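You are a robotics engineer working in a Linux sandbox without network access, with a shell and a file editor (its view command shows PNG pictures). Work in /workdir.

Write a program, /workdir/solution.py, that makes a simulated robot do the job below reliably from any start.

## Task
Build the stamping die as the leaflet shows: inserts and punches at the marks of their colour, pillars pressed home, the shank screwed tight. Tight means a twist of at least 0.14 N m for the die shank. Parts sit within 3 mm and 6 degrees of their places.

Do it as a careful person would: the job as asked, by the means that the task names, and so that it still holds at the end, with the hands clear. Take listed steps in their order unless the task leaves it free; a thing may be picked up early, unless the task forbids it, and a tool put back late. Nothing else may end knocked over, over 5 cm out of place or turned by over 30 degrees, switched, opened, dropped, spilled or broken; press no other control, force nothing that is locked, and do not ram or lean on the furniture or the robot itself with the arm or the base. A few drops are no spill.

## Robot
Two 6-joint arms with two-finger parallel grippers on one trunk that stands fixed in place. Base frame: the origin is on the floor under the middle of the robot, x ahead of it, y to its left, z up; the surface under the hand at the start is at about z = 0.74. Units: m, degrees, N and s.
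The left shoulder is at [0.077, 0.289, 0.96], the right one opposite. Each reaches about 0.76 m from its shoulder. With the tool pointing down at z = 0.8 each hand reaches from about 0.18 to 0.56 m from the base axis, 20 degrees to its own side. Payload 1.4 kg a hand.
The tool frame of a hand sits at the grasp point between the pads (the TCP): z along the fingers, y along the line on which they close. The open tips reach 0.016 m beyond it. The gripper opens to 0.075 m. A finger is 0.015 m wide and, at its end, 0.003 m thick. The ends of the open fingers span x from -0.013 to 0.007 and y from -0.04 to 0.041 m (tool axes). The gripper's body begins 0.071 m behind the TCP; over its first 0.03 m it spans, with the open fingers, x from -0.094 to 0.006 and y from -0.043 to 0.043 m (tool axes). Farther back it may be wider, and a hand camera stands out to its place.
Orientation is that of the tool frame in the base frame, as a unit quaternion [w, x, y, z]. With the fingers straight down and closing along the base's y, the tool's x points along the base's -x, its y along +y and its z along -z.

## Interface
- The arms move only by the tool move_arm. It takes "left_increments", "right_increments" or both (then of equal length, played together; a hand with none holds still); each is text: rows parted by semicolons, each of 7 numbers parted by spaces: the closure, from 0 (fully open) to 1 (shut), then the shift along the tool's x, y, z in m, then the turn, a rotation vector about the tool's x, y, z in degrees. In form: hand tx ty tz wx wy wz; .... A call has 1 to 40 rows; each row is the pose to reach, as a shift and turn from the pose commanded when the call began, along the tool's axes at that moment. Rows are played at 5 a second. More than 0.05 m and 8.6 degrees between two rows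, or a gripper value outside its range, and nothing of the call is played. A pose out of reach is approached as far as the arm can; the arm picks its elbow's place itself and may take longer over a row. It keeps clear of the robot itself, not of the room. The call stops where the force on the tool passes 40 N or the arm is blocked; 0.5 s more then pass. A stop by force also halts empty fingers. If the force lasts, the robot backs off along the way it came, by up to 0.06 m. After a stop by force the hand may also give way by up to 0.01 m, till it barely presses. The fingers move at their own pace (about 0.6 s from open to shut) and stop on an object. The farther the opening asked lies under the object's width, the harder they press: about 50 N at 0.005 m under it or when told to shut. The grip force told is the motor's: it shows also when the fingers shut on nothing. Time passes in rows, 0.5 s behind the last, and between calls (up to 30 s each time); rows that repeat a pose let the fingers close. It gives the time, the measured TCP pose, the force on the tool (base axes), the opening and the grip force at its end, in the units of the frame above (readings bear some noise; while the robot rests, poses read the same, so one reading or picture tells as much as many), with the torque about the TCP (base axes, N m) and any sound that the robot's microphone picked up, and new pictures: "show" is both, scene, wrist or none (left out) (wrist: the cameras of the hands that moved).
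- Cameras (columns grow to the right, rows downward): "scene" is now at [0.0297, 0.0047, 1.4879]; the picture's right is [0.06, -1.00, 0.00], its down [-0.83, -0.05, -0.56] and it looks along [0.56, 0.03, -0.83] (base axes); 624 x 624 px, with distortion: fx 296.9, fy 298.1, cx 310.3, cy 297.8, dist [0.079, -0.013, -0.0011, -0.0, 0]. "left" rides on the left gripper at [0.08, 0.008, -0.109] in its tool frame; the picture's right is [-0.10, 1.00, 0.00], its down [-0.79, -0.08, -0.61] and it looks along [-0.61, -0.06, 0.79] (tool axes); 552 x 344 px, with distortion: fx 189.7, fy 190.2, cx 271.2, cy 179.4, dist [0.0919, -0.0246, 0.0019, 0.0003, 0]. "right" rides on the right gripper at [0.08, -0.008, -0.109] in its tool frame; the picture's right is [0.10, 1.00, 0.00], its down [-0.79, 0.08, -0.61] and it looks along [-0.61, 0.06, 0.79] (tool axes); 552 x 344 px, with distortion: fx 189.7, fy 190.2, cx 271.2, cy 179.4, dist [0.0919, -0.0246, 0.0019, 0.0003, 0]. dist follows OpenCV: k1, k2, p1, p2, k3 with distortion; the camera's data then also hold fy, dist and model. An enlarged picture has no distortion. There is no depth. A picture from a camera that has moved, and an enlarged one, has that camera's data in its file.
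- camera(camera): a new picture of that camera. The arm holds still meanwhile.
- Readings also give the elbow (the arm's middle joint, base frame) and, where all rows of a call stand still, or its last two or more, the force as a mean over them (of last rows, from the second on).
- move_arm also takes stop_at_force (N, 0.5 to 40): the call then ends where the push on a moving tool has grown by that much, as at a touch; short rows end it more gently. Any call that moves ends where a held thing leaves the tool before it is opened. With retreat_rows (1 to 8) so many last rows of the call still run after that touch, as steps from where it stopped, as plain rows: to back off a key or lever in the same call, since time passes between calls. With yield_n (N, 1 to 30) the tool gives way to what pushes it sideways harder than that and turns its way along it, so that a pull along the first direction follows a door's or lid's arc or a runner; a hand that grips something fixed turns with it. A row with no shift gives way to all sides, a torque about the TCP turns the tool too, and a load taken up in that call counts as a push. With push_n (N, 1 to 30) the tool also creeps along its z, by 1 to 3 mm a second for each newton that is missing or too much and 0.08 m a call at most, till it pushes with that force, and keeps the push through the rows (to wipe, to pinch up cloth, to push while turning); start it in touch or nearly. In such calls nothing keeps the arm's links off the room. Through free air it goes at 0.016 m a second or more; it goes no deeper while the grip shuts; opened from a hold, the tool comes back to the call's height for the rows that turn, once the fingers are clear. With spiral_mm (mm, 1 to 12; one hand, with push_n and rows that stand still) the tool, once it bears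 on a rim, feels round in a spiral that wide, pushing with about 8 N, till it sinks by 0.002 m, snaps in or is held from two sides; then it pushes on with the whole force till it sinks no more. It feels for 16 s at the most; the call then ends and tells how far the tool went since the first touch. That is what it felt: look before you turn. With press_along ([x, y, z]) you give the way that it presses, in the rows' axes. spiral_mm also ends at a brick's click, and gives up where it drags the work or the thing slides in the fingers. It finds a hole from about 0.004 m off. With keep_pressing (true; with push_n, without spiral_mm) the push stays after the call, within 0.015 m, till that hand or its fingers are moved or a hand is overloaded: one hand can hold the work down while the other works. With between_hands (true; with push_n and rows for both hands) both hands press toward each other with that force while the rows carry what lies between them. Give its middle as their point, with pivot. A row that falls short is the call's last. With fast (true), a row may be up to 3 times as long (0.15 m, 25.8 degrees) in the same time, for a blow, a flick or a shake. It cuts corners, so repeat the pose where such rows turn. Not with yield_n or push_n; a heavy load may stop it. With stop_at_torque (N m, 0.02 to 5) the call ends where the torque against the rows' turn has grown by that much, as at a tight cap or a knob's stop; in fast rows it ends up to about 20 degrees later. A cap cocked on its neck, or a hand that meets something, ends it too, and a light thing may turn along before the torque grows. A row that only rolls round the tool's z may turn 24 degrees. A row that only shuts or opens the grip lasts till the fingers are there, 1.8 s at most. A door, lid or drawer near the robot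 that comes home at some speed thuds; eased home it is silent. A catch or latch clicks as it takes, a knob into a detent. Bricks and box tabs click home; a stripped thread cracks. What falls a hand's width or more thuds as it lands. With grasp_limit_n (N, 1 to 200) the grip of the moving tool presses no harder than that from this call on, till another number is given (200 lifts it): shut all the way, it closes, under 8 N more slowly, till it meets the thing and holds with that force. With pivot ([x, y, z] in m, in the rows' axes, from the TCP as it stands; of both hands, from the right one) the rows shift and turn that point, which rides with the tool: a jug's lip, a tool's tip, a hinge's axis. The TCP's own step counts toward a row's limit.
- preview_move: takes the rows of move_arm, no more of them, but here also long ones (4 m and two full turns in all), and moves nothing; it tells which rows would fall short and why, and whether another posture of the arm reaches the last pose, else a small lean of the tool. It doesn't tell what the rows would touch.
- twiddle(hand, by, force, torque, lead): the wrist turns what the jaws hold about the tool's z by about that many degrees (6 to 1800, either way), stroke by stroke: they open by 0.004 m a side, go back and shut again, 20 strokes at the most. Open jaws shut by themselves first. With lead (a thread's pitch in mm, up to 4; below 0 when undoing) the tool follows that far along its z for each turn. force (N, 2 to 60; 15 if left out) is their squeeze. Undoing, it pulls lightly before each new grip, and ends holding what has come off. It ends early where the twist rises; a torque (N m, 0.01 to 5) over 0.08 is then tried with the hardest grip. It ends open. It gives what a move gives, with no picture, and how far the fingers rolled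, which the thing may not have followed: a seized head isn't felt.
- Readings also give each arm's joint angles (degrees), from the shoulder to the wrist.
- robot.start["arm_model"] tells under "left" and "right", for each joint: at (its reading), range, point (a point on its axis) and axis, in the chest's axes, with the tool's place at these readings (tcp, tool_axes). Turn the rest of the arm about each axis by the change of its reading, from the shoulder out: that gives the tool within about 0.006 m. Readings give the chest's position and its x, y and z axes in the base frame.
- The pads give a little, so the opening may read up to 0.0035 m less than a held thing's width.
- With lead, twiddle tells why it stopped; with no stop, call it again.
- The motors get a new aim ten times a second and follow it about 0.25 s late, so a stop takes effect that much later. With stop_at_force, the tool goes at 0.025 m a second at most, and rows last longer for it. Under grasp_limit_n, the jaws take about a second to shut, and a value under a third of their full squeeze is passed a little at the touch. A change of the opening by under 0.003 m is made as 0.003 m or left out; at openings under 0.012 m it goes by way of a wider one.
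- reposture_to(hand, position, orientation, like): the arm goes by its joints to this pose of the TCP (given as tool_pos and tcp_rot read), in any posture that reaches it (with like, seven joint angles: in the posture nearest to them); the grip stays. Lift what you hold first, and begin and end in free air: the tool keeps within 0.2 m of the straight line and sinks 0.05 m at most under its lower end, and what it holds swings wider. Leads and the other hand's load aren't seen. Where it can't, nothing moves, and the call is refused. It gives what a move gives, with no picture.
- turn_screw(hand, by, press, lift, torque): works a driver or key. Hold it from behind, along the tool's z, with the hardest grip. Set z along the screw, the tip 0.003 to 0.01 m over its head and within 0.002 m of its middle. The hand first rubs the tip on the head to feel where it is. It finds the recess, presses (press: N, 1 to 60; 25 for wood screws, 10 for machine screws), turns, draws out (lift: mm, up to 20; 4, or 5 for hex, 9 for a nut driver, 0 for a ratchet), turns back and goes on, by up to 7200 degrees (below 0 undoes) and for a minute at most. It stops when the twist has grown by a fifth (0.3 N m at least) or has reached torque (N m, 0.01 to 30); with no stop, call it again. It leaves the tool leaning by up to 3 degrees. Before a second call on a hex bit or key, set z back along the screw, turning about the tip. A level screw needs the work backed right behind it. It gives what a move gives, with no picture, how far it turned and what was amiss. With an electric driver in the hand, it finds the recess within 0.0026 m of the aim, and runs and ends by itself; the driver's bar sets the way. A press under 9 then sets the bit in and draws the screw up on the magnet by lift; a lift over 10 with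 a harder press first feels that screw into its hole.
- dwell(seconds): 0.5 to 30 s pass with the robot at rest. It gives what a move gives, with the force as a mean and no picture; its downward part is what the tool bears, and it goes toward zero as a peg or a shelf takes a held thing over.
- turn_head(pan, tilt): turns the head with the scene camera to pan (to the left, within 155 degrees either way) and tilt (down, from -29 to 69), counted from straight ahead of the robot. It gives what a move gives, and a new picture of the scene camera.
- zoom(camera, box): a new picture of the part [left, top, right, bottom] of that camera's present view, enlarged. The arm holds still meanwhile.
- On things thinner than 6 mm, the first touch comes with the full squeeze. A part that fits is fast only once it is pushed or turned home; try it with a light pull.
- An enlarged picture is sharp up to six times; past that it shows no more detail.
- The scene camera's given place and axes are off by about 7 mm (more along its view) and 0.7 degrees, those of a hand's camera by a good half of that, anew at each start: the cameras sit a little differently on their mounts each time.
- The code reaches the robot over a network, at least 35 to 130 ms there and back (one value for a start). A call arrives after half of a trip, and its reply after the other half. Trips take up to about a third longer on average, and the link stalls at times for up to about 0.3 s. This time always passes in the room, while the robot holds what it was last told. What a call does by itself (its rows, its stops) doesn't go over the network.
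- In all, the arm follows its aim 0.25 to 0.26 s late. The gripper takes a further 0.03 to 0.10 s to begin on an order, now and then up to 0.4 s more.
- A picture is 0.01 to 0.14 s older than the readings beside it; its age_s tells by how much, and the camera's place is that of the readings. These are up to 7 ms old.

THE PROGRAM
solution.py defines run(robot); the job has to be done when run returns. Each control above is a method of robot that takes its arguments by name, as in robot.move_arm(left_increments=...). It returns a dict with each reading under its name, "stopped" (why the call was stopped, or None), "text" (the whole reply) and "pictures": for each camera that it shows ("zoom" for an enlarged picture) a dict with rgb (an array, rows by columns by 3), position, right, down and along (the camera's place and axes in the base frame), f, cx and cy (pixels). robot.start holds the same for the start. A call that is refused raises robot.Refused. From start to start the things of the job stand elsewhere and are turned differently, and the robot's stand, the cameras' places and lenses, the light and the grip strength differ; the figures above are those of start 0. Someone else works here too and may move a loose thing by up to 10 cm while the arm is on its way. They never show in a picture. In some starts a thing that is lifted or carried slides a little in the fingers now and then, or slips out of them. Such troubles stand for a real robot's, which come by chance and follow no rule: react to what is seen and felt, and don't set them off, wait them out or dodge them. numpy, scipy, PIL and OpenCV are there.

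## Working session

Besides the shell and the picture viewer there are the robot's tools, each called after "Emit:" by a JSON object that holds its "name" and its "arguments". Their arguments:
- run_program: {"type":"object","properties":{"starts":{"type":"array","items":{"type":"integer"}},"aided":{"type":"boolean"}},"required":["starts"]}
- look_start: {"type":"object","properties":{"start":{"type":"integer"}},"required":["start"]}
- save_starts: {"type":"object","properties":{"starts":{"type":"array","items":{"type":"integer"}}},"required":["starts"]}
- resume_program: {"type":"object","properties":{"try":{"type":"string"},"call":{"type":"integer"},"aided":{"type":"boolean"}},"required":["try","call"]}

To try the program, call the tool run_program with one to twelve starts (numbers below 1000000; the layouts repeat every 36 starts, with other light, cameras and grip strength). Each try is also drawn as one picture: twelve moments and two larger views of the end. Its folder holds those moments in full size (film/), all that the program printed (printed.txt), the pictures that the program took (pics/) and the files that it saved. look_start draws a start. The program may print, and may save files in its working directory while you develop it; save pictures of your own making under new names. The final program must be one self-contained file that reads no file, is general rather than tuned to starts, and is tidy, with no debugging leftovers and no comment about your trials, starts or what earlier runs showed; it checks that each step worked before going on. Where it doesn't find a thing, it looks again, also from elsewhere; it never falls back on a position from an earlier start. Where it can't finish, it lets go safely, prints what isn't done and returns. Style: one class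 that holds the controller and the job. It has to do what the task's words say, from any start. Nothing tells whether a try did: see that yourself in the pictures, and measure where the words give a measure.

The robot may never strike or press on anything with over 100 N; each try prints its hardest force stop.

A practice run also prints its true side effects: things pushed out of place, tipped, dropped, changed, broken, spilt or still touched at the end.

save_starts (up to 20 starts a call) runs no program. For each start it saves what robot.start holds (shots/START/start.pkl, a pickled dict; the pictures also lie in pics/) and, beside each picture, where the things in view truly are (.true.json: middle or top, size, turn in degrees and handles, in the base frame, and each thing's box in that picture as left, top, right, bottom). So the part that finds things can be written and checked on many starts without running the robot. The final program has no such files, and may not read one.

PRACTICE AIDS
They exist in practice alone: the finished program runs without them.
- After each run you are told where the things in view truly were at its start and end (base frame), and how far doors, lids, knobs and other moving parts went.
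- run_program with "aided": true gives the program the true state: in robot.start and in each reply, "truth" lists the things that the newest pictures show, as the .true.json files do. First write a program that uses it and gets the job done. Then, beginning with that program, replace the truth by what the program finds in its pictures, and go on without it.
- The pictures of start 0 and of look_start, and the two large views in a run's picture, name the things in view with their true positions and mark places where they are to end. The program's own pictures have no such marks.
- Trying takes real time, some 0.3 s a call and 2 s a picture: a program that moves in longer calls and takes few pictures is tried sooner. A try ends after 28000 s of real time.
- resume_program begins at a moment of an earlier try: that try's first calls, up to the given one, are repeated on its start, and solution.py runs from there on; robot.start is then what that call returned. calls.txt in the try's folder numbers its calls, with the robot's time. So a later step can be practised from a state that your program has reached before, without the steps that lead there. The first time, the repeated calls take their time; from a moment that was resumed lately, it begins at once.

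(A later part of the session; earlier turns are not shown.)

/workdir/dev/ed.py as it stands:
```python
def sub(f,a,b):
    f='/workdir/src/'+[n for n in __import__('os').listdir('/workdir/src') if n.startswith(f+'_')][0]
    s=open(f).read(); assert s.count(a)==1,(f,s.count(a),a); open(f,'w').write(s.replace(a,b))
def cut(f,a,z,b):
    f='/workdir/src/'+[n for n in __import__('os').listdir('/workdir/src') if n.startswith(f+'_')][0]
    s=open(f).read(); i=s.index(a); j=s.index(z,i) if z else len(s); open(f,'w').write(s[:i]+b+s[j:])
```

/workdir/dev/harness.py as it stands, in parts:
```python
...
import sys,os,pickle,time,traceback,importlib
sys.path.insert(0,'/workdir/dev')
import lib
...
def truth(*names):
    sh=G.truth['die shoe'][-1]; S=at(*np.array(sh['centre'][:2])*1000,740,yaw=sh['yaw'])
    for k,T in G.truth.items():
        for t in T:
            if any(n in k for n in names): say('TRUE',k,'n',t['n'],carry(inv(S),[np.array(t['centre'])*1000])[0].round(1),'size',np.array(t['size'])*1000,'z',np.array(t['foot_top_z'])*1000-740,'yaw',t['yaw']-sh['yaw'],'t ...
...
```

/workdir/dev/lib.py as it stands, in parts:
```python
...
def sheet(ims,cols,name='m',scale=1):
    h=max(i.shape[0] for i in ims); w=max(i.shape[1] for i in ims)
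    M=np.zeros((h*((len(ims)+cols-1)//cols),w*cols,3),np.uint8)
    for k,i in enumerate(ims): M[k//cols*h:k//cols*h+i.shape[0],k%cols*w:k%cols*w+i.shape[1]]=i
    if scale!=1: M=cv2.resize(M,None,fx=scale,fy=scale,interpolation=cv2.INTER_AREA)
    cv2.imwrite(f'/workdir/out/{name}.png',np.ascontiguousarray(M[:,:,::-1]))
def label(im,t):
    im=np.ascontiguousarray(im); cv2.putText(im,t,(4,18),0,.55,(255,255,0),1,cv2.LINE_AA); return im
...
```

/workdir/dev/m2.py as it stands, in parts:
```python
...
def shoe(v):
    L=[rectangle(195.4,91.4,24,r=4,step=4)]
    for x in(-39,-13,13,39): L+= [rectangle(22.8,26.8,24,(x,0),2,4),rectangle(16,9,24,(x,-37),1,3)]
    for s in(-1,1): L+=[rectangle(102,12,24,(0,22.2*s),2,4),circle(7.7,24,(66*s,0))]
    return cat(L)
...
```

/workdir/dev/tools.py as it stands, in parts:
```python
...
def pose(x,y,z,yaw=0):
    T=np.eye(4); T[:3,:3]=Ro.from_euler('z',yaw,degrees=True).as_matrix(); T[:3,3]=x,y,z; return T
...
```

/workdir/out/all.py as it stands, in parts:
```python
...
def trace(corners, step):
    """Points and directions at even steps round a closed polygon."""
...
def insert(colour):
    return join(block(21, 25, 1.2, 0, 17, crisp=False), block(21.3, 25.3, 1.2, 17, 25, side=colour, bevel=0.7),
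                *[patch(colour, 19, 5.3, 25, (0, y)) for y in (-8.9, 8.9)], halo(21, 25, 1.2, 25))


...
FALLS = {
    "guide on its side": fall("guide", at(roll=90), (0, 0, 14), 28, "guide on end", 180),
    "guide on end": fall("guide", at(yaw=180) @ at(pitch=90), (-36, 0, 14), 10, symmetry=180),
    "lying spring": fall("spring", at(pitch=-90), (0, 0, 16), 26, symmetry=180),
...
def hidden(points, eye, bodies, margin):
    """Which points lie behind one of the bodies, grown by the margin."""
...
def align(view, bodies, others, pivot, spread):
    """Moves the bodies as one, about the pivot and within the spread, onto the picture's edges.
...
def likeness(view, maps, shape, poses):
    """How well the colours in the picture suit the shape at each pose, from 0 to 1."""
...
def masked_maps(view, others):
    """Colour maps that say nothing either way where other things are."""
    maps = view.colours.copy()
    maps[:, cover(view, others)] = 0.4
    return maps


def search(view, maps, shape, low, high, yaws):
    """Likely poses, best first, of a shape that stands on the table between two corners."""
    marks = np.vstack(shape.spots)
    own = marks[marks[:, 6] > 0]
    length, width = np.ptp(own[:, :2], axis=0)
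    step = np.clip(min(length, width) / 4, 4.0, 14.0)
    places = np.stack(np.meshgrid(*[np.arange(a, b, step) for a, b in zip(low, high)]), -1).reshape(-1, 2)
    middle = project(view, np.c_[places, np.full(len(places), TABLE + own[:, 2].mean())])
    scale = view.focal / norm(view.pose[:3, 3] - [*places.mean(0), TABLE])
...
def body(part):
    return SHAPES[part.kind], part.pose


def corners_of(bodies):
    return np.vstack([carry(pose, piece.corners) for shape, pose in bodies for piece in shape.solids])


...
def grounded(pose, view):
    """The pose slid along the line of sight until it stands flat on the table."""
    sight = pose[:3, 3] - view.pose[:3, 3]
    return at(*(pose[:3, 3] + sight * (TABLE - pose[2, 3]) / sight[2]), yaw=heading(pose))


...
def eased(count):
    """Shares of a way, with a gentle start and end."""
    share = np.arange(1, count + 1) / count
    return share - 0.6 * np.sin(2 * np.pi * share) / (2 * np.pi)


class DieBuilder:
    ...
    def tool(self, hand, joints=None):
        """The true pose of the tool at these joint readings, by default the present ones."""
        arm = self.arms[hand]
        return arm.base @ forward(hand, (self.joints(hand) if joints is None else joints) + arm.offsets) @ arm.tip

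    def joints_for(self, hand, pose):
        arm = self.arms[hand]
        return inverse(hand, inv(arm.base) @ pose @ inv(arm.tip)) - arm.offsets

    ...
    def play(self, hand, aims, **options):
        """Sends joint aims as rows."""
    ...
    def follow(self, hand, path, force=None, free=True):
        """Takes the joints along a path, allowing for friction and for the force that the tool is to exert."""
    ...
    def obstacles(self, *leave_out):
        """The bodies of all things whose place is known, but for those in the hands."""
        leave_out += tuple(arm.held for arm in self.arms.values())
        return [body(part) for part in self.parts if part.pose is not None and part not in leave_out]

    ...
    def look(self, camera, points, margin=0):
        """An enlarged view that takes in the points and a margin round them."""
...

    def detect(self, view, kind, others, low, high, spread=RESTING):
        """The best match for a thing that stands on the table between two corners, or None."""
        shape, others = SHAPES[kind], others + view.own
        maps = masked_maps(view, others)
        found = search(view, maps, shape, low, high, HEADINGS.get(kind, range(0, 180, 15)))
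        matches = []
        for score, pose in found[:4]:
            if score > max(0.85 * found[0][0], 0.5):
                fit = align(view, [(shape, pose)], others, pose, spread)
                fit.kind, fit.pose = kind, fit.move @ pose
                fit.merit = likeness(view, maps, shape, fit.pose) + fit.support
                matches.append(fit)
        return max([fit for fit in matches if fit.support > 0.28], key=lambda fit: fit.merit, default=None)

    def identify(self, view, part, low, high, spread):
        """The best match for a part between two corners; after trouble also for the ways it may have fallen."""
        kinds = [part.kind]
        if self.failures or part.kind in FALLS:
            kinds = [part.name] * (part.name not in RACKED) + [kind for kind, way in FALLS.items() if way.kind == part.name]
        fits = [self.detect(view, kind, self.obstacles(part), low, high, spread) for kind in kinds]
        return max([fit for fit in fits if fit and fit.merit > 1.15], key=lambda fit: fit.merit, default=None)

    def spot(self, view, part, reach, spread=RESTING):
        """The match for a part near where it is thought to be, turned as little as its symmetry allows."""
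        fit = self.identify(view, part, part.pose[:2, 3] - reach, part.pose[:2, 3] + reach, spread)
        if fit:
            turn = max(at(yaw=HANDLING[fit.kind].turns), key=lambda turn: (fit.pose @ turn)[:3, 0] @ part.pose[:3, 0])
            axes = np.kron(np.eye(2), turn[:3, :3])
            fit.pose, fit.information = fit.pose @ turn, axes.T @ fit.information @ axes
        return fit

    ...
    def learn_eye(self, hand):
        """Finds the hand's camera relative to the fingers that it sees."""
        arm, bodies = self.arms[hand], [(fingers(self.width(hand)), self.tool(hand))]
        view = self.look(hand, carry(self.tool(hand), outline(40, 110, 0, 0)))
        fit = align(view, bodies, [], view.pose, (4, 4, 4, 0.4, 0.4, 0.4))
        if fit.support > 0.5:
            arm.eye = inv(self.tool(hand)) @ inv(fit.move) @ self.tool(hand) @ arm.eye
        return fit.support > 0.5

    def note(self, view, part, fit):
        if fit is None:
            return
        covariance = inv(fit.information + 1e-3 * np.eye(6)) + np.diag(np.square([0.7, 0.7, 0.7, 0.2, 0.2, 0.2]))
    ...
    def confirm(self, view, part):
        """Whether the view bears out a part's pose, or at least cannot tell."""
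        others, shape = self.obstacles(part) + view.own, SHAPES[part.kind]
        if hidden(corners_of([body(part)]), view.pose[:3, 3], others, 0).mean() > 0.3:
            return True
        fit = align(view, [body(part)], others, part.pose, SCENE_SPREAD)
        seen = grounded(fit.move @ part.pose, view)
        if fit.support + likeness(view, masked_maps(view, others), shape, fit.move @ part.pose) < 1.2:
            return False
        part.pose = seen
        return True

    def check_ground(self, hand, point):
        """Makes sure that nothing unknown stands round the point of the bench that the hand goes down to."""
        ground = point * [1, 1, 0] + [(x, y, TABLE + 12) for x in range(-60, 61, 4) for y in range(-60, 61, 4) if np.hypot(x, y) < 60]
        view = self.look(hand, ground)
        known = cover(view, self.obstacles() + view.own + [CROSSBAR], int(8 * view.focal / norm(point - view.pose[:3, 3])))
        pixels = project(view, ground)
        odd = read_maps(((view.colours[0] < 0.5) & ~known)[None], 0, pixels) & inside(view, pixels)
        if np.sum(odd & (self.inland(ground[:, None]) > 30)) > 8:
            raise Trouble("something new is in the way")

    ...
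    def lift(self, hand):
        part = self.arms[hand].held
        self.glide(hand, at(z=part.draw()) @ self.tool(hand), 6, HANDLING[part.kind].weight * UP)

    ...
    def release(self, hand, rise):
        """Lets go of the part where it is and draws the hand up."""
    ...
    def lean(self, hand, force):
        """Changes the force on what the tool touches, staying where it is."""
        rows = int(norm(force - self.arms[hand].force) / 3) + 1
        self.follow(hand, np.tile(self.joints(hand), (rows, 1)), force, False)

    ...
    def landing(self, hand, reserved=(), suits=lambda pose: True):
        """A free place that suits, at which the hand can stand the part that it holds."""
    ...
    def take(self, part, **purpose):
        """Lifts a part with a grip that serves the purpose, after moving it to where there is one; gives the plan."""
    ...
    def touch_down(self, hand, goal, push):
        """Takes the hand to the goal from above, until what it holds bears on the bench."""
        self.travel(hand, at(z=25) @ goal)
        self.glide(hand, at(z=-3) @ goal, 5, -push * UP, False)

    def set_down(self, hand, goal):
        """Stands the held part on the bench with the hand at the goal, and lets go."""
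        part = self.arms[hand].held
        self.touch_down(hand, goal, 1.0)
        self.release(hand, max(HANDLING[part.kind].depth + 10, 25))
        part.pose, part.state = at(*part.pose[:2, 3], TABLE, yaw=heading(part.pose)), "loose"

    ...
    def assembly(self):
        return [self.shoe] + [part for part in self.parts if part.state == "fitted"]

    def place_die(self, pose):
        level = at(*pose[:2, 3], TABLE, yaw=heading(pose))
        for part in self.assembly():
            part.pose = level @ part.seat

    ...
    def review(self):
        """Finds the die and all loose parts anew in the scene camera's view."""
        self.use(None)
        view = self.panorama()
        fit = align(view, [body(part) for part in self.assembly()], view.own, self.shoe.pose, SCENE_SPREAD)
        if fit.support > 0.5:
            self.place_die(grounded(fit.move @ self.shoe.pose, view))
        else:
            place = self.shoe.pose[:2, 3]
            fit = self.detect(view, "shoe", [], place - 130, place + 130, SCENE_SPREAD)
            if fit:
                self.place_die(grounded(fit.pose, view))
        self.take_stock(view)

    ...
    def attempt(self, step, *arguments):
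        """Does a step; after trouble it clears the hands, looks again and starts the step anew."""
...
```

View /workdir/out/m.png

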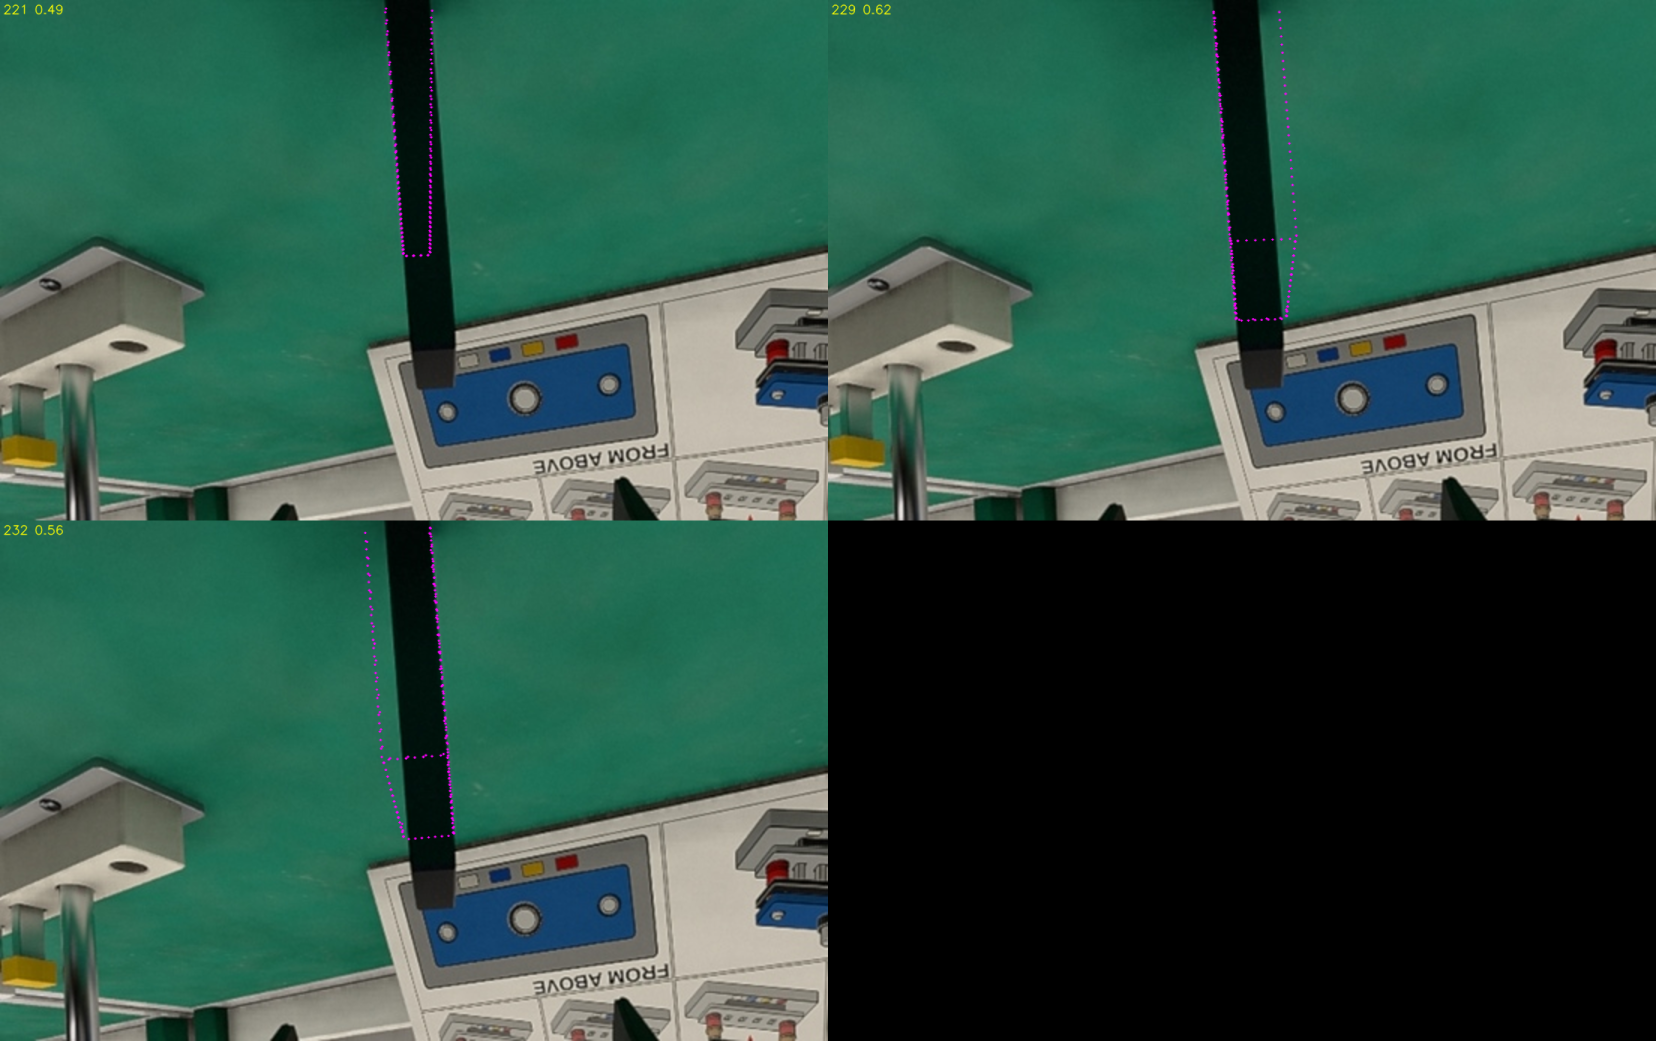

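```bash
cd /workdir; cat > /tmp/e.py <<'E'
import sys; sys.path.insert(0,'/workdir/dev')
from ed import *
sub('b','(-36, 0, 14)','(0, 0, 14)')
cut('e','    def detect(','    def spot(','''    def identify(self, view, part, low, high, spread):
        """The best match for a part between two corners; after trouble also for the ways it may have fallen."""
        kinds = [part.kind]
        if self.failures or part.kind in FALLS:
            kinds = [part.name] * (part.name not in RACKED) + [kind for kind, way in FALLS.items() if way.kind == part.name]
        others = self.obstacles(part) + view.own
        maps = masked_maps(view, others)
        guesses = [] if part.pose is None else [(part.kind, part.pose)]
        for kind in kinds:
            found = search(view, maps, SHAPES[kind], low, high, HEADINGS.get(kind, range(0, 180, 15)))
            guesses += [(kind, pose) for score, pose in found[:4] if score > max(0.85 * found[0][0], 0.5)]
        fits = [match(view, maps, kind, pose, others, spread) for kind, pose in guesses]
        return max([fit for fit in fits if fit.merit > 1.15], key=lambda fit: fit.merit, default=None)

''')
sub('c','def search(','''def match(view, maps, kind, pose, others, spread):
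    """Aligns a kind of part with the view, starting from a pose, and rates it by its edges and colours."""
    fit = align(view, [(SHAPES[kind], pose)], others, pose, spread)
    fit.kind, fit.pose = kind, fit.move @ pose
    fit.merit = fit.support + likeness(view, maps, SHAPES[kind], fit.pose) * (fit.support > 0.28)
    return fit


def search(''')
cut('e','        others, shape = self.obstacles(part) + view.own, SHAPES','    def check_ground','''        others = self.obstacles(part) + view.own
        if hidden(corners_of([body(part)]), view.pose[:3, 3], others, 0).mean() > 0.3:
            return True
        fit = match(view, masked_maps(view, others), part.kind, part.pose, others, SCENE_SPREAD)
        part.pose = grounded(fit.pose, view)
        return fit.merit > 1.2

''')
cut('h','''        if fit.support > 0.5:''','        self.take_stock','''        if fit.support > 0.5:
            self.place_die(grounded(fit.move @ self.shoe.pose, view))
        elif len(self.assembly()) == 1:
            fit = self.spot(view, self.shoe, 130, SCENE_SPREAD)
            if fit:
                self.place_die(grounded(fit.pose, view))
''')
sub('f','self.release(hand, max(HANDLING[part.kind].depth + 10, 25))','self.release(hand, max(corners_of([(SHAPES[part.kind], goal @ arm.grip)])[:, 2].max() - goal[2, 3] + 25, 25))')
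sub('f','''        part = self.arms[hand].held
        self.touch_down(hand, goal, 1.0)''','''        arm = self.arms[hand]
        part = arm.held
        self.touch_down(hand, goal, 1.0)''')
E
python3 /tmp/e.py; cat > dev/cfg.py <<'E'
STATE='039_start6/state_352.pkl'
def main(b):
    G.diag=False
    for count in range(4,20):
        if not b.attempt(b.fit_part,count): return
    b.attempt(b.tighten); b.attempt(b.free_hands)
E
cat > dev/tg <<'E'
#!/bin/bash
# tg RUN [pattern-to-drop]: condensed trace
grep -v -E "glide|travel|lean|TEXT|see_die|free_hands| take | enter .*\[-?0\. +-?0\. +-?0\.\]$2" /workdir/runs/$1*/trace.txt | sed -E 's/np.float64\(([0-9.]+)\)/\1/g; s/array//g; s/ +/ /g' | cut -c1-${3:-150}
E
chmod +x dev/tg
```

```text
(no output)
```

Emit:
{"name": "resume_program", "arguments": {"try": "039_start6", "call": 352}}

```text
start 6: the program ran to its end; ended at 3049 s after 1481 calls; force stops 0; side effects: none; picture: runs/040_start6/film.png
truly, at the start (base frame, m): die shoe middle [0.323, 0.212, 0.752], turned 124.0 degrees; strip guide middle [0.663, 0.499, 0.754], turned -124.0 degrees; die spring middle [0.225, 0.073, 0.756], turned 98.0 degrees; bronze bush middle [0.344, -0.06, 0.751], turned 9.0 degrees; strip guide middle [0.525, 0.143, 0.754], turned -78.0 degrees; die spring middle [0.3, -0.275, 0.756], turned -36.0 degrees; bronze bush middle [0.453, -0.352, 0.751], turned 92.0 degrees; pilot insert middle [0.304, -0.172, 0.752], turned 87.0 degrees; pilot punch middle [0.49, -0.182, 0.778], turned -90.0 degrees; slot insert middle [0.469, 0.117, 0.752], turned 146.0 degrees; slot punch middle [0.49, -0.099, 0.779], turned -90.0 degrees; form insert middle [0.366, -0.11, 0.752], turned -13.0 degrees; form punch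 middle [0.49, -0.224, 0.778], turned -90.0 degrees; parting insert middle [0.399, -0.013, 0.752], turned -139.0 degrees; parting punch middle [0.49, -0.14, 0.778], turned -90.0 degrees; stripper plate middle [0.249, 0.487, 0.745], turned -86.0 degrees
truly, at the end (base frame, m): die shoe middle [0.292, 0.05, 0.752], turned 123.0 degrees; strip guide middle [0.273, 0.038, 0.762], turned 123.0 degrees; stripper plate middle [0.292, 0.05, 0.781], turned 123.0 degrees; punch plate middle [0.291, 0.05, 0.827], turned 123.0 degrees; top plate middle [0.292, 0.05, 0.852], turned 123.0 degrees; guide pillar middle [0.256, 0.106, 0.806], turned 152.0 degrees; guide pillar middle [0.328, -0.005, 0.806], turned -71.0 degrees; die shank middle [0.37, -0.077, 0.754], turned 109.0 degrees
Trouble: the fingers missed the spring.
<string>:4: RuntimeWarning: invalid value encountered in arccos
Trouble: the red punch stands 5 mm above its seat.
Trouble: the red punch stands 4 mm above its seat.
Trouble: the yellow punch does not go in.
Trouble: the yellow punch does not go in.
Trouble: the yellow punch does not go in.
Trouble: the shank is not where it was.
Trouble: the shank is not where it was.
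Trouble: the shank is not where it was.
Trouble: the shank is not where it was.
Trouble: the shank is not where it was.
Trouble: there is no free way to a pose.
Trouble: there is no free way to a pose.
Trouble: there is no free way to a pose.
[1833 t3047 f383] real 1932 cpu 58
```

```bash
cd /workdir; dev/tg 040 "|find_closely [a-z]+ [0-9\[]|see_grip" | awk 'NR<=150' | cut -c1-130
```

```text
[355 t775 f9] find_closely guide on its side [524.8 202.7 740.1] [0.87, 0.4, 0.37, 0.37, 0.37, 0.87, 0.87, 0.87, 0.87]
[362 t783 f9] grasp guide on its side w 27.4
[363 t784 f9] landing guide on end [444. 180. 740.] [-38. 48. 96. 43. -35. 76.]
[369 t801 f9] turn_over guide on end left
[372 t810 f22] find_closely guide on end [441.8 176.6 739.7] [0.86, 0.52, 0.52, 0.53, 0.51, 0.59, 0.28, 0.59, 0.59, 0.68, 0.83, 0.
[376 t815 f22] grasp guide on end w 9.7
[377 t816 f22] landing guide [444. 180. 740.] [ 6. 52. 101. 31. 44. -86.]
[383 t833 f22] turn_over guide left
[391 t850 f27] grasp guide w 9.7
[402 t863 f31] press guide True '' 4.0 [ 2. 0.2 -2. ]
[407 t868 f33] inspect guide [-0.1 -0.2 -1.1 0.1 0. 0.1] s0.61
[407 t868 f33] == STEP fit_part 4 True fail 0
[417 t884 f38] grasp guide w 9.2
[418 t885 f38] landing guide [444. 420. 740.] [ 14. 27. 142. -37. -9. -13.]
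[431 t910 f43] grasp guide w 9.7
[440 t925 f47] enter guide left [ 0. -0. 0.]
[442 t927 f47] press guide False '' 4.0 [-0.5 1.5 9.7]
[449 t935 f51] enter guide left [ 0. -0. 0.]
[451 t937 f51] press guide True '' 4.0 [ 1.1 -1.3 -3.9]
[456 t942 f53] inspect guide [-0. -0.2 -1. 0.1 0. 0.2] s0.75
[456 t942 f53] == STEP fit_part 5 True fail 0
[465 t967 f54] grasp pillar w 13.1
[473 t980 f58] press pillar True 'snap' 18.0 [ 0.6 -1. -2.4]
[478 t986 f60] inspect pillar [ 0. -0. 0. 0. -0.1 -0. ] s0.82
[478 t986 f60] == STEP fit_part 6 True fail 0
[481 t995 f65] find_closely lying pillar [ 361.4 -378.2 738.5] [0.7, 0.7, 0.72, 0.7, 0.69]
[485 t1000 f65] grasp lying pillar w 12.9
[486 t1002 f65] landing pillar [ 444. -400. 740.] [-37. 39. 100. 46. -38. 81.]
[494 t1021 f68] turn_over pillar right
[502 t1036 f72] press pillar True 'snap' 18.0 [ 1.3 -3.6 -4.7]
[507 t1042 f74] inspect pillar [ 0. 0.1 0.4 -0.3 -0. 0. ] s0.79
[507 t1042 f74] == STEP fit_part 7 True fail 0
[516 t1065 f77] grasp stripper w 55.9
[525 t1086 f81] enter stripper left [ 0. 0. -0.]
[527 t1090 f81] press stripper True '' 4.0 [-0.1 0.2 0.9]
[532 t1095 f83] inspect stripper [ 0.2 0.1 0.7 -0. -0. -0. ] s0.77
[532 t1095 f83] == STEP fit_part 8 True fail 0
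[538 t1120 f92] find_closely lying spring [212.1 -11.7 739.8] [0.72, 0.37, 0.36, 0.36, 0.36, 0.72, 0.72, 0.72, 0.72]
[545 t1138 f92] !! grasp the fingers missed the spring
[554 t1155 f101] review [] [('lying spring', ([216., -12.])), ('red punch on its face', ([ 404., -292.])), ('lying shank', ([ 243.
[558 t1170 f110] find_closely lying spring [214.6 -14. 739.6] [0.74, 0.37, 0.37, 0.36, 0.36, 0.74, 0.74, 0.73, 0.73]
[562 t1176 f110] grasp lying spring w 24.6
[563 t1177 f110] landing lying spring [384. -60. 740.] [ 39. 56. 74. 55. 2. -21.]
[571 t1195 f119] find_closely lying spring [385.1 -57.3 740.8] [0.83, 0.32, 0.33, 0.32, 0.27, 0.82, 0.82, 0.82, 0.82]
[574 t1200 f119] grasp lying spring w 24.4
[575 t1201 f119] landing spring [384. -60. 740.] [ 16. 43. 122. 3. -37. 110.]
[582 t1218 f119] turn_over spring right
[588 t1233 f128] grasp spring w 24.4
[596 t1245 f132] press spring True '' 2.0 [ 0.5 0.8 -1.4]
[601 t1250 f134] inspect spring [-0.4 -0.5 -1.5 0.2 -0.2 0. ] s0.82
[601 t1250 f134] == STEP fit_part 9 True fail 1
[607 t1260 f139] grasp spring w 24.6
[616 t1276 f143] press spring True '' 2.0 [ 0.2 1.8 -1.4]
[621 t1281 f145] inspect spring [-0.1 0.9 -0.9 -0.4 -0.1 0. ] s0.79
[621 t1281 f145] == STEP fit_part 10 True fail 0
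[629 t1298 f150] grasp bush w 19.6
[635 t1308 f154] enter bush right [ 0. -0. 0.]
[637 t1311 f154] press bush True '' 2.0 [ 2. 0. -1.7]
[642 t1316 f158] inspect bush [ 0.4 0.1 -0.9 0. -0. 0. ] s0.59 [ 0.1 0.7 -7.3 0.2 -0.5 0. ] s0.58 [ -0.5 1.5 -14.6 -0.3 0.5 0. ] s
[642 t1316 f158] == STEP fit_part 11 True fail 0
[649 t1327 f163] grasp bush w 19.8
[659 t1344 f167] press bush True '' 2.0 [ 1.5 2. -1.5]
[664 t1350 f169] inspect bush [ 0.1 0.3 -0.3 0. 0. -0. ] s0.79
[664 t1350 f169] == STEP fit_part 12 True fail 0
[675 t1375 f172] grasp holder w 55.9
[687 t1399 f176] press holder True '' 4.0 [ 0.8 -0.9 -1.6]
[692 t1404 f178] inspect holder [-0.1 -1. -0.1 0.1 0.1 0. ] s0.78
[692 t1404 f178] == STEP fit_part 13 True fail 0
[697 t1421 f187] find_closely red punch on its face [ 406.2 -290.2 740.4] [0.68, 0.63, 0.68, 0.67, 0.63, 0.49, 0.39, 0.45, 0.45]
[701 t1426 f187] grasp red punch on its face w 18.2
[702 t1428 f187] landing red punch [ 464. -320. 740.] [-22. 55. 79. 62. -32. 63.]
[710 t1447 f190] turn_over red punch right
[748 t1507 f194] enter red punch right None
[788 t1556 f198] enter red punch right None
[794 t1564 f202] enter red punch right [ 0. -0. 0.]
[823 t1598 f202] enter red punch right None
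[855 t1637 f206] enter red punch right [-3.3 -0. -0.7]
[857 t1639 f206] press red punch True '' 4.0 [-2. 5.7 3.9]
[862 t1644 f208] !! inspect the red punch stands 5 mm above its seat
[869 t1658 f211] review [] [('lying shank', ([ 243., -151.]))] [ 3.7 -1.1 2.3 -0.6 0. 0.1] s0.65 3
[872 t1670 f212] find_closely red punch [310.2 23.7 781.8] [0.65]
[875 t1674 f212] grasp red punch w 18.2
[885 t1688 f216] press red punch True '' 4.0 [0.7 0.2 3. ]
[890 t1693 f218] !! inspect the red punch stands 4 mm above its seat
[896 t1705 f221] review [] [('lying shank', ([ 243., -151.]))] [ 1. -0.2 2.3 -0.7 -0. 0.2] s0.66 3
[899 t1717 f222] find_closely red punch [311.5 21. 780.9] [0.61]
[902 t1721 f222] grasp red punch w 18.2
[909 t1730 f226] enter red punch right [ 0. -0. 0.]
[911 t1734 f226] enter red punch right [ 0. -0. 0.]
[913 t1736 f226] press red punch True '' 4.0 [ 1.4 -5.9 -7.2]
[918 t1741 f230] inspect red punch [ 0.1 0.9 1.1 -0.7 0.1 -0.1] s0.54 [-0.5 0.7 0.9 -0.8 0.5 -0.1] s0.54 [-0.2 0.7 -5.8 -0.9 1.7 0
[918 t1741 f230] == STEP fit_part 14 True fail 2
[921 t1750 f231] find_closely yellow punch [491.7 -92.9 744.1] [0.78]
[927 t1758 f231] grasp yellow punch w 18.2
[972 t1820 f235] enter yellow punch right None
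[1018 t1878 f239] enter yellow punch right None
[1056 t1928 f243] enter yellow punch right None
[1093 t1977 f247] enter yellow punch right None
[1094 t1978 f247] !! mount the yellow punch does not go in
[1101 t1992 f247] put_away right
[1107 t2003 f250] review [] [('lying shank', ([ 243., -151.]))] [ 1.7 -0.1 2.5 -0.2 0.1 0.2] s0.67 3
[1110 t2013 f251] find_closely yellow punch [491.3 -91.1 744.2] [0.78]
[1114 t2018 f251] grasp yellow punch w 18.2
[1153 t2074 f255] enter yellow punch right None
[1195 t2130 f259] enter yellow punch right None
[1201 t2136 f263] enter yellow punch right [ 0. -0. 0.]
[1244 t2187 f263] enter yellow punch right None
[1300 t2253 f267] enter yellow punch right None
[1301 t2256 f267] !! mount the yellow punch does not go in
[1319 t2281 f267] enter yellow punch right [ 0. -1.3 0. ]
[1323 t2286 f267] put_away right
[1329 t2297 f270] review [] [('lying shank', ([ 243., -152.]))] [ 0.9 -0.3 2.7 -0.2 0.1 0.2] s0.67 3
[1332 t2308 f271] find_closely yellow punch [491.5 -92.1 744.5] [0.77]
[1335 t2312 f271] grasp yellow punch w 18.2
[1387 t2376 f275] enter yellow punch right None
[1396 t2386 f279] enter yellow punch right [ 0. -0. 0.]
[1443 t2440 f279] enter yellow punch right None
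[1498 t2505 f283] enter yellow punch right None
[1556 t2574 f287] enter yellow punch right None
[1557 t2576 f287] !! mount the yellow punch does not go in
[1565 t2590 f287] enter yellow punch right [ 1.7 -0. -0.3]
[1569 t2596 f287] put_away right
[1575 t2607 f290] review [] [('lying shank', ([ 243., -152.]))] [ 1.6 0.1 2.9 -0.5 -0.2 0.3] s0.64 3
[1578 t2617 f291] find_closely yellow punch [491.3 -91.5 744.3] [0.77]
[1583 t2623 f291] grasp yellow punch w 18.2
[1633 t2686 f295] enter yellow punch right None
[1656 t2713 f299] enter yellow punch right [ 0. -1.3 0. ]
[1658 t2715 f299] press yellow punch True '' 4.0 [1.1 1. 0.9]
[1663 t2720 f301] inspect yellow punch [ 0.5 -0.4 1.2 0.3 0.4 -0. ] s0.80
[1663 t2720 f301] == STEP fit_part 15 True fail 3
[1665 t2725 f302] find_closely blue punch [ 495. -216.3 744.4] [0.8]
[1668 t2729 f302] grasp blue punch w 18.2
[1698 t2768 f306] enter blue punch right [-3.3 0. 0.6]
[1702 t2774 f306] press blue punch True '' 4.0 [-0.8 4. 1.4]
[1707 t2779 f308] inspect blue punch [ 0.2 -0.2 1.9 0.1 0.2 -0. ] s0.86
[1707 t2779 f308] == STEP fit_part 16 True fail 0
[1709 t2784 f309] find_closely grey punch [ 491.4 -132.5 744.3] [0.69]
[1712 t2788 f309] grasp grey punch w 18.2
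[1721 t2803 f313] enter grey punch right [ 0. -0. 0.]
[1723 t2806 f313] enter grey punch right [ 0. -0. 0.]
[1725 t2808 f313] press grey punch True '' 4.0 [ 1.9 0.4 -0.1]
[1730 t2813 f315] inspect grey punch [ 0.4 -0.1 0.8 0. 0.3 -0. ] s0.76
[1730 t2813 f315] == STEP fit_part 17 True fail 0
[1735 t2832 f318] find_closely top plate [541. 393.7 740.3] [0.79, 0.79, 0.79]
[1739 t2837 f318] grasp top plate w 55.9
[1752 t2859 f322] enter top plate left [ 1.7 0. -0.2]
[1754 t2862 f322] press top plate True '' 4.0 [1.3 0.9 1.3]
[1759 t2867 f324] inspect top plate [ 0.5 -0.1 -0.5 0.1 -0.3 -0.2] s0.64
[1759 t2867 f324] == STEP fit_part 18 True fail 0
[1762 t2875 f329] !! find_closely the shank is not where it was
```

```bash
cd /workdir; dev/tf 040_start6 700 752 | cut -c1-170 | head -50; python3 dev/vf.py 040_start6 187 190 193 232 235 234
```

```text
[700 t1425 f187] glide [ 0.7 0.2 -0.5] 15.9
[701 t1426 f187] grasp red punch on its face w 18.2
[702 t1428 f187] glide [ 0.4 -0. 0.4] 28.4
[702 t1428 f187] take red punch on its face right cost 2.65 tilt 50 open 37
[702 t1428 f187] landing red punch [ 464. -320. 740.] [-22. 55. 79. 62. -32. 63.]
[704 t1438 f187] travel [-0. 0.5 1.1] 
[705 t1440 f187] glide [-1.2 -1.6 1.7] C 67.9
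[709 t1447 f187] glide [-0.9 0.5 0.6] 73.1
[710 t1447 f190] see_grip [ 0.9 -1. 1.2 -0.1 1.3 -0. ] s0.59 [-2.2 -0.6 -0.7 -0. 0.6 0.1] s0.50 [ -3.7 0.8 0.1 -0.1 -18.1 0.1] s0.55
[710 t1447 f190] turn_over red punch right
[713 t1462 f190] travel [-0. -1.2 1.1] 
[714 t1462 f193] see_grip [ 0.6 -0.2 -0.7 -0.1 0. 0. ] s0.57 [-1.9 0.1 -3.2 -0. -0.1 0.1] s0.44 [-5.3 0.4 -4.4 -0.1 -0.5 0.1] s0.45
[714 t1462 f194] see_die [-2.7 -0.1 -1.9 -0.9 0.5 -0.1] s0.68
[715 t1464 f194] glide [0.2 0.2 1.3] 172.5
[716 t1465 f194] glide [-0.4 0.5 -1. ] 165.2
[717 t1466 f194] glide [ 0.9 -0.9 0.6] C 152.8
[717 t1466 f194] enter red punch right [0. 0. 0.]
[718 t1468 f194] glide [ 4.6 -8.3 20.3] C 139.5
[719 t1471 f194] glide [ 5.6 -6.7 26.8] C 135.0
[720 t1472 f194] glide [0.7 0.1 0.5] C 138.6
[721 t1473 f194] glide [0.9 0. 0.4] 138.5
[722 t1474 f194] glide [ 0.7 -0.5 0.7] 138.8
[723 t1476 f194] glide [ 1.3 -3. 16. ] C 124.2
[724 t1478 f194] glide [-0.1 0.1 -0. ] C 127.2
[725 t1480 f194] glide [-0. -0.1 11. ] C 119.2
[726 t1480 f194] glide [ 0.9 -1.2 1. ] C 123.2
[727 t1481 f194] glide [ 2.1 -1.6 0.5] 122.8
[728 t1482 f194] glide [ 0.3 -0.3 0.6] 122.8
[729 t1484 f194] glide [0.2 0.3 8.8] C 117.0
[730 t1485 f194] glide [-0.8 0.3 -0.6] C 119.4
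[731 t1486 f194] glide [-1.1 1. 0.3] 120.3
[732 t1487 f194] glide [ 0.5 -0.5 0.2] 120.2
[733 t1489 f194] glide [0.1 1.8 7.8] C 116.0
[734 t1490 f194] glide [-0.3 0.5 -1.1] C 118.0
[735 t1491 f194] glide [-0.1 0.6 7.4] C 115.6
[736 t1492 f194] glide [-0.7 -0.2 -0.5] C 118.1
[737 t1494 f194] glide [-0.4 1.7 8.2] C 116.4
[738 t1495 f194] glide [-0.9 -0.8 -1.7] C 117.6
[739 t1496 f194] glide [-0.4 0.1 0.4] 119.7
[740 t1497 f194] glide [0.2 1.4 7.2] C 115.4
[741 t1498 f194] glide [-0.9 0.7 0.1] C 118.4
[742 t1500 f194] glide [-1.1 -0.6 0.1] 118.4
[743 t1500 f194] glide [0.5 0.1 0.1] 118.5
[744 t1502 f194] glide [1.6 1.1 7. ] C 115.2
[745 t1503 f194] glide [-0.5 0.7 -0.5] C 117.7
[746 t1504 f194] glide [ 0.8 -0.2 7. ] C 115.2
[747 t1506 f194] glide [-0.2 0.7 -1.4] C 116.9
[748 t1507 f194] glide [1.9 0.5 6.2] C 114.4
[748 t1507 f194] enter red punch right None
[749 t1509 f194] glide [ 0.3 -0.8 -0.7] C 178.5
```

View /workdir/out/m.png

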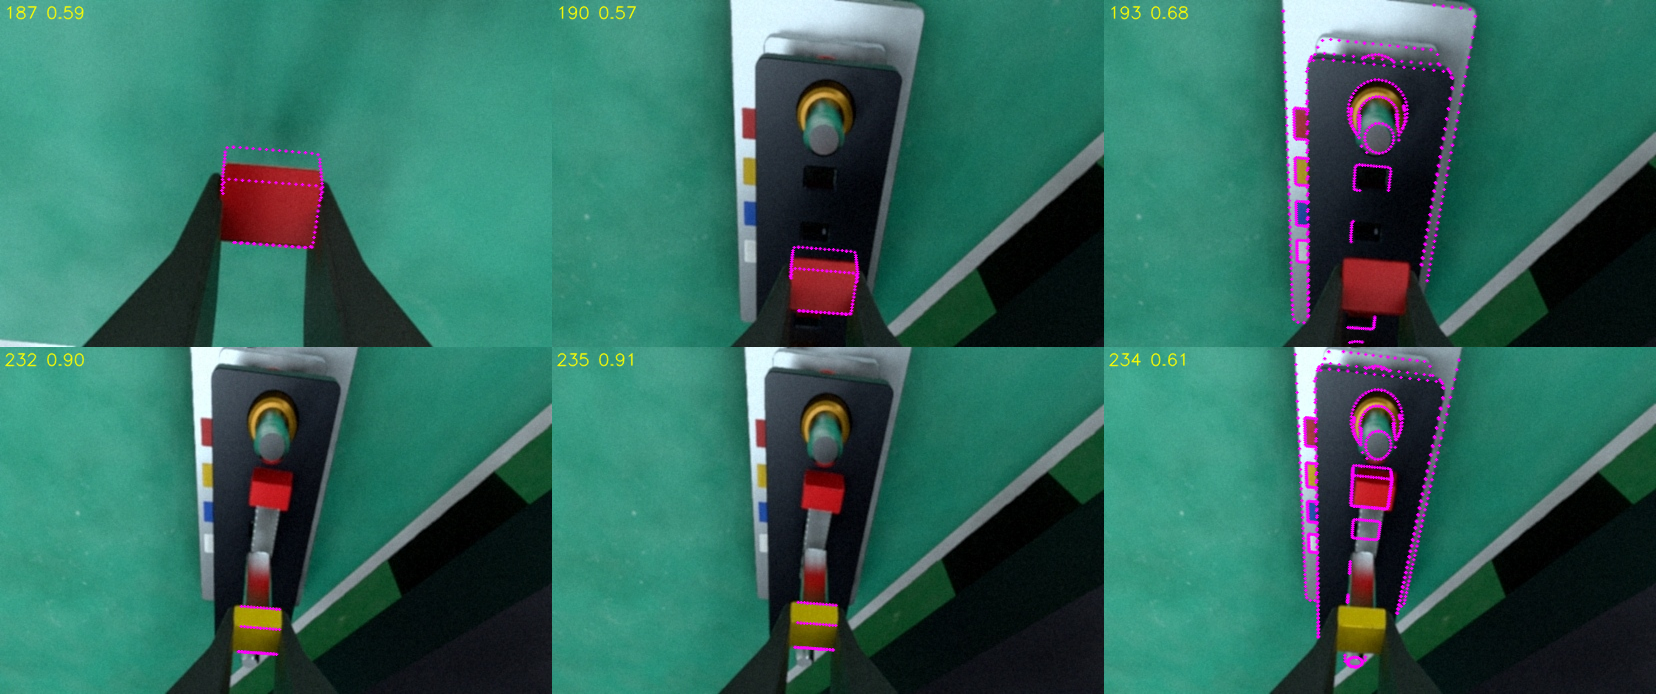

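```bash
cd /workdir; cat > dev/cfg.py <<'E'
STATE='040_start6/state_692.pkl'
def main(b):
    import pickle
    G.diag=False
    part=next(p for p in b.parts if p.name=='red punch')
    way, rest = FALLS[part.kind], SHAPES[part.kind].rest
    plan = b.take(part, stances=RIGHTING)
    hand, arm = plan.hand, b.arms[plan.hand]
    arm.grip = arm.grip @ inv(plan.turn) @ rest
    part.kind=way.after
    pivot = arm.grip @ at(*way.hold)
    angle = np.degrees(np.arctan2(*(pivot[:3, 2] * [1, 0, -1])[::2]))
    swings = at(*pivot[:3, 3]) @ at(pitch=-angle * eased(14)) @ at(*-pivot[:3, 3])
    V=[]; ims=[]
    def pic(t):
        v=b.look('scene',[b.tool(hand)[:3,3]-30*UP],60); ims.append(label(cv2.resize(v.rgb,(347,347)),t))
        w=b.look(hand,corners_of([(SHAPES[part.kind],b.tool(hand)@arm.grip)]),15); ims.append(label(w.rgb.copy(),t)); V.append((w,b.tool(hand),arm.grip.copy()))
        t=G.truth['pilot punch'][-1]; say(t['n'],t['tilt'],t['centre'],t['foot_top_z'],b.tool(hand)[:3,3],b.reading[hand+'_gripper_force'])
    b.touch_down(hand,b.landing(hand),4.0)
    b.play(hand, [arm.aim] * 3, grasp_limit_n=6)
    pic('down')
    b.lean(hand,-8*UP)
    T=b.tool(hand)
    b.follow(hand, b.joints_for(hand, T @ swings[:7]), -8 * UP, False); pic('half')
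    b.follow(hand, b.joints_for(hand, T @ swings[7:]), -8 * UP, False); pic('whole')
    b.play(hand, [arm.aim] * 3, grasp_limit_n=200)
    arm.grip = inv(swings[-1]) @ arm.grip
    b.lift(hand); pic('up')
    pickle.dump(V,open('V.pkl','wb'))
    sheet(ims,4,scale=.8)
E

```

```text
(no output)
```

Emit:
{"name": "resume_program", "arguments": {"try": "040_start6", "call": 692, "aided": true}}

```text
start 6: the program ran to its end; ended at 1451 s after 28 calls; force stops 0; side effects: pd punch red is still touched; picture: runs/041_start6/film.png
truly, at the start (base frame, m): die shoe middle [0.323, 0.212, 0.752], turned 124.0 degrees; strip guide middle [0.663, 0.499, 0.754], turned -124.0 degrees; die spring middle [0.225, 0.073, 0.756], turned 98.0 degrees; bronze bush middle [0.344, -0.06, 0.751], turned 9.0 degrees; strip guide middle [0.525, 0.143, 0.754], turned -78.0 degrees; die spring middle [0.3, -0.275, 0.756], turned -36.0 degrees; bronze bush middle [0.453, -0.352, 0.751], turned 92.0 degrees; pilot insert middle [0.304, -0.172, 0.752], turned 87.0 degrees; pilot punch middle [0.49, -0.182, 0.778], turned -90.0 degrees; slot insert middle [0.469, 0.117, 0.752], turned 146.0 degrees; slot punch middle [0.49, -0.099, 0.779], turned -90.0 degrees; form insert middle [0.366, -0.11, 0.752], turned -13.0 degrees; form punch middle [0.49, -0.224, 0.778], turned -90.0 degrees; parting insert middle [0.399, -0.013, 0.752], turned -139.0 degrees; parting punch middle [0.49, -0.14, 0.778], turned -90.0 degrees; stripper plate middle [0.249, 0.487, 0.745], turned -86.0 degrees
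truly, at the end (base frame, m): die shoe middle [0.292, 0.05, 0.752], turned 123.0 degrees; strip guide middle [0.273, 0.038, 0.762], turned 123.0 degrees; die spring middle [0.327, -0.005, 0.802], turned -82.0 degrees; bronze bush middle [0.327, -0.006, 0.829], turned -43.0 degrees; strip guide middle [0.31, 0.062, 0.762], turned -57.0 degrees; bronze bush middle [0.256, 0.105, 0.829], turned 81.0 degrees; pilot insert middle [0.313, 0.017, 0.76], turned 123.0 degrees; pilot punch middle [0.452, -0.342, 0.78], turned 91.0 degrees; slot insert middle [0.299, 0.039, 0.76], turned -57.0 degrees; slot punch middle [0.49, -0.099, 0.779], turned -90.0 degrees; form insert middle [0.284, 0.061, 0.76], turned 123.0 degrees; form punch middle [0.491, -0.223, 0.779], turned -90.0 degrees; parting insert middle [0.271, 0.083, 0.76], turned -57.0 degrees; parting punch middle [0.49, -0.14, 0.778], turned -90.0 degrees; stripper plate middle [0.292, 0.05, 0.781], turned 123.0 degrees; punch plate middle [0.291, 0.049, 0.827], turned 123.0 degrees
[709 t1442 f9] 709 2 [0.459, -0.329, 0.773] [0.74, 0.807] [ 462.89 -328.77  807.51] 8.3
[713 t1446 f9] 713 13 [0.458, -0.323, 0.773] [0.738, 0.807] [ 461.64 -318.81  806.01] 8.6
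[716 t1448 f9] 716 38 [0.451, -0.341, 0.767] [0.736, 0.799] [ 456.17 -323.23  797.09] 8.7
[720 t1451 f9] 720 38 [0.452, -0.342, 0.78] [0.748, 0.811] [ 457.49 -322.85  810.52] 52.4
[720 t1451 f9] real 30 cpu 2
```

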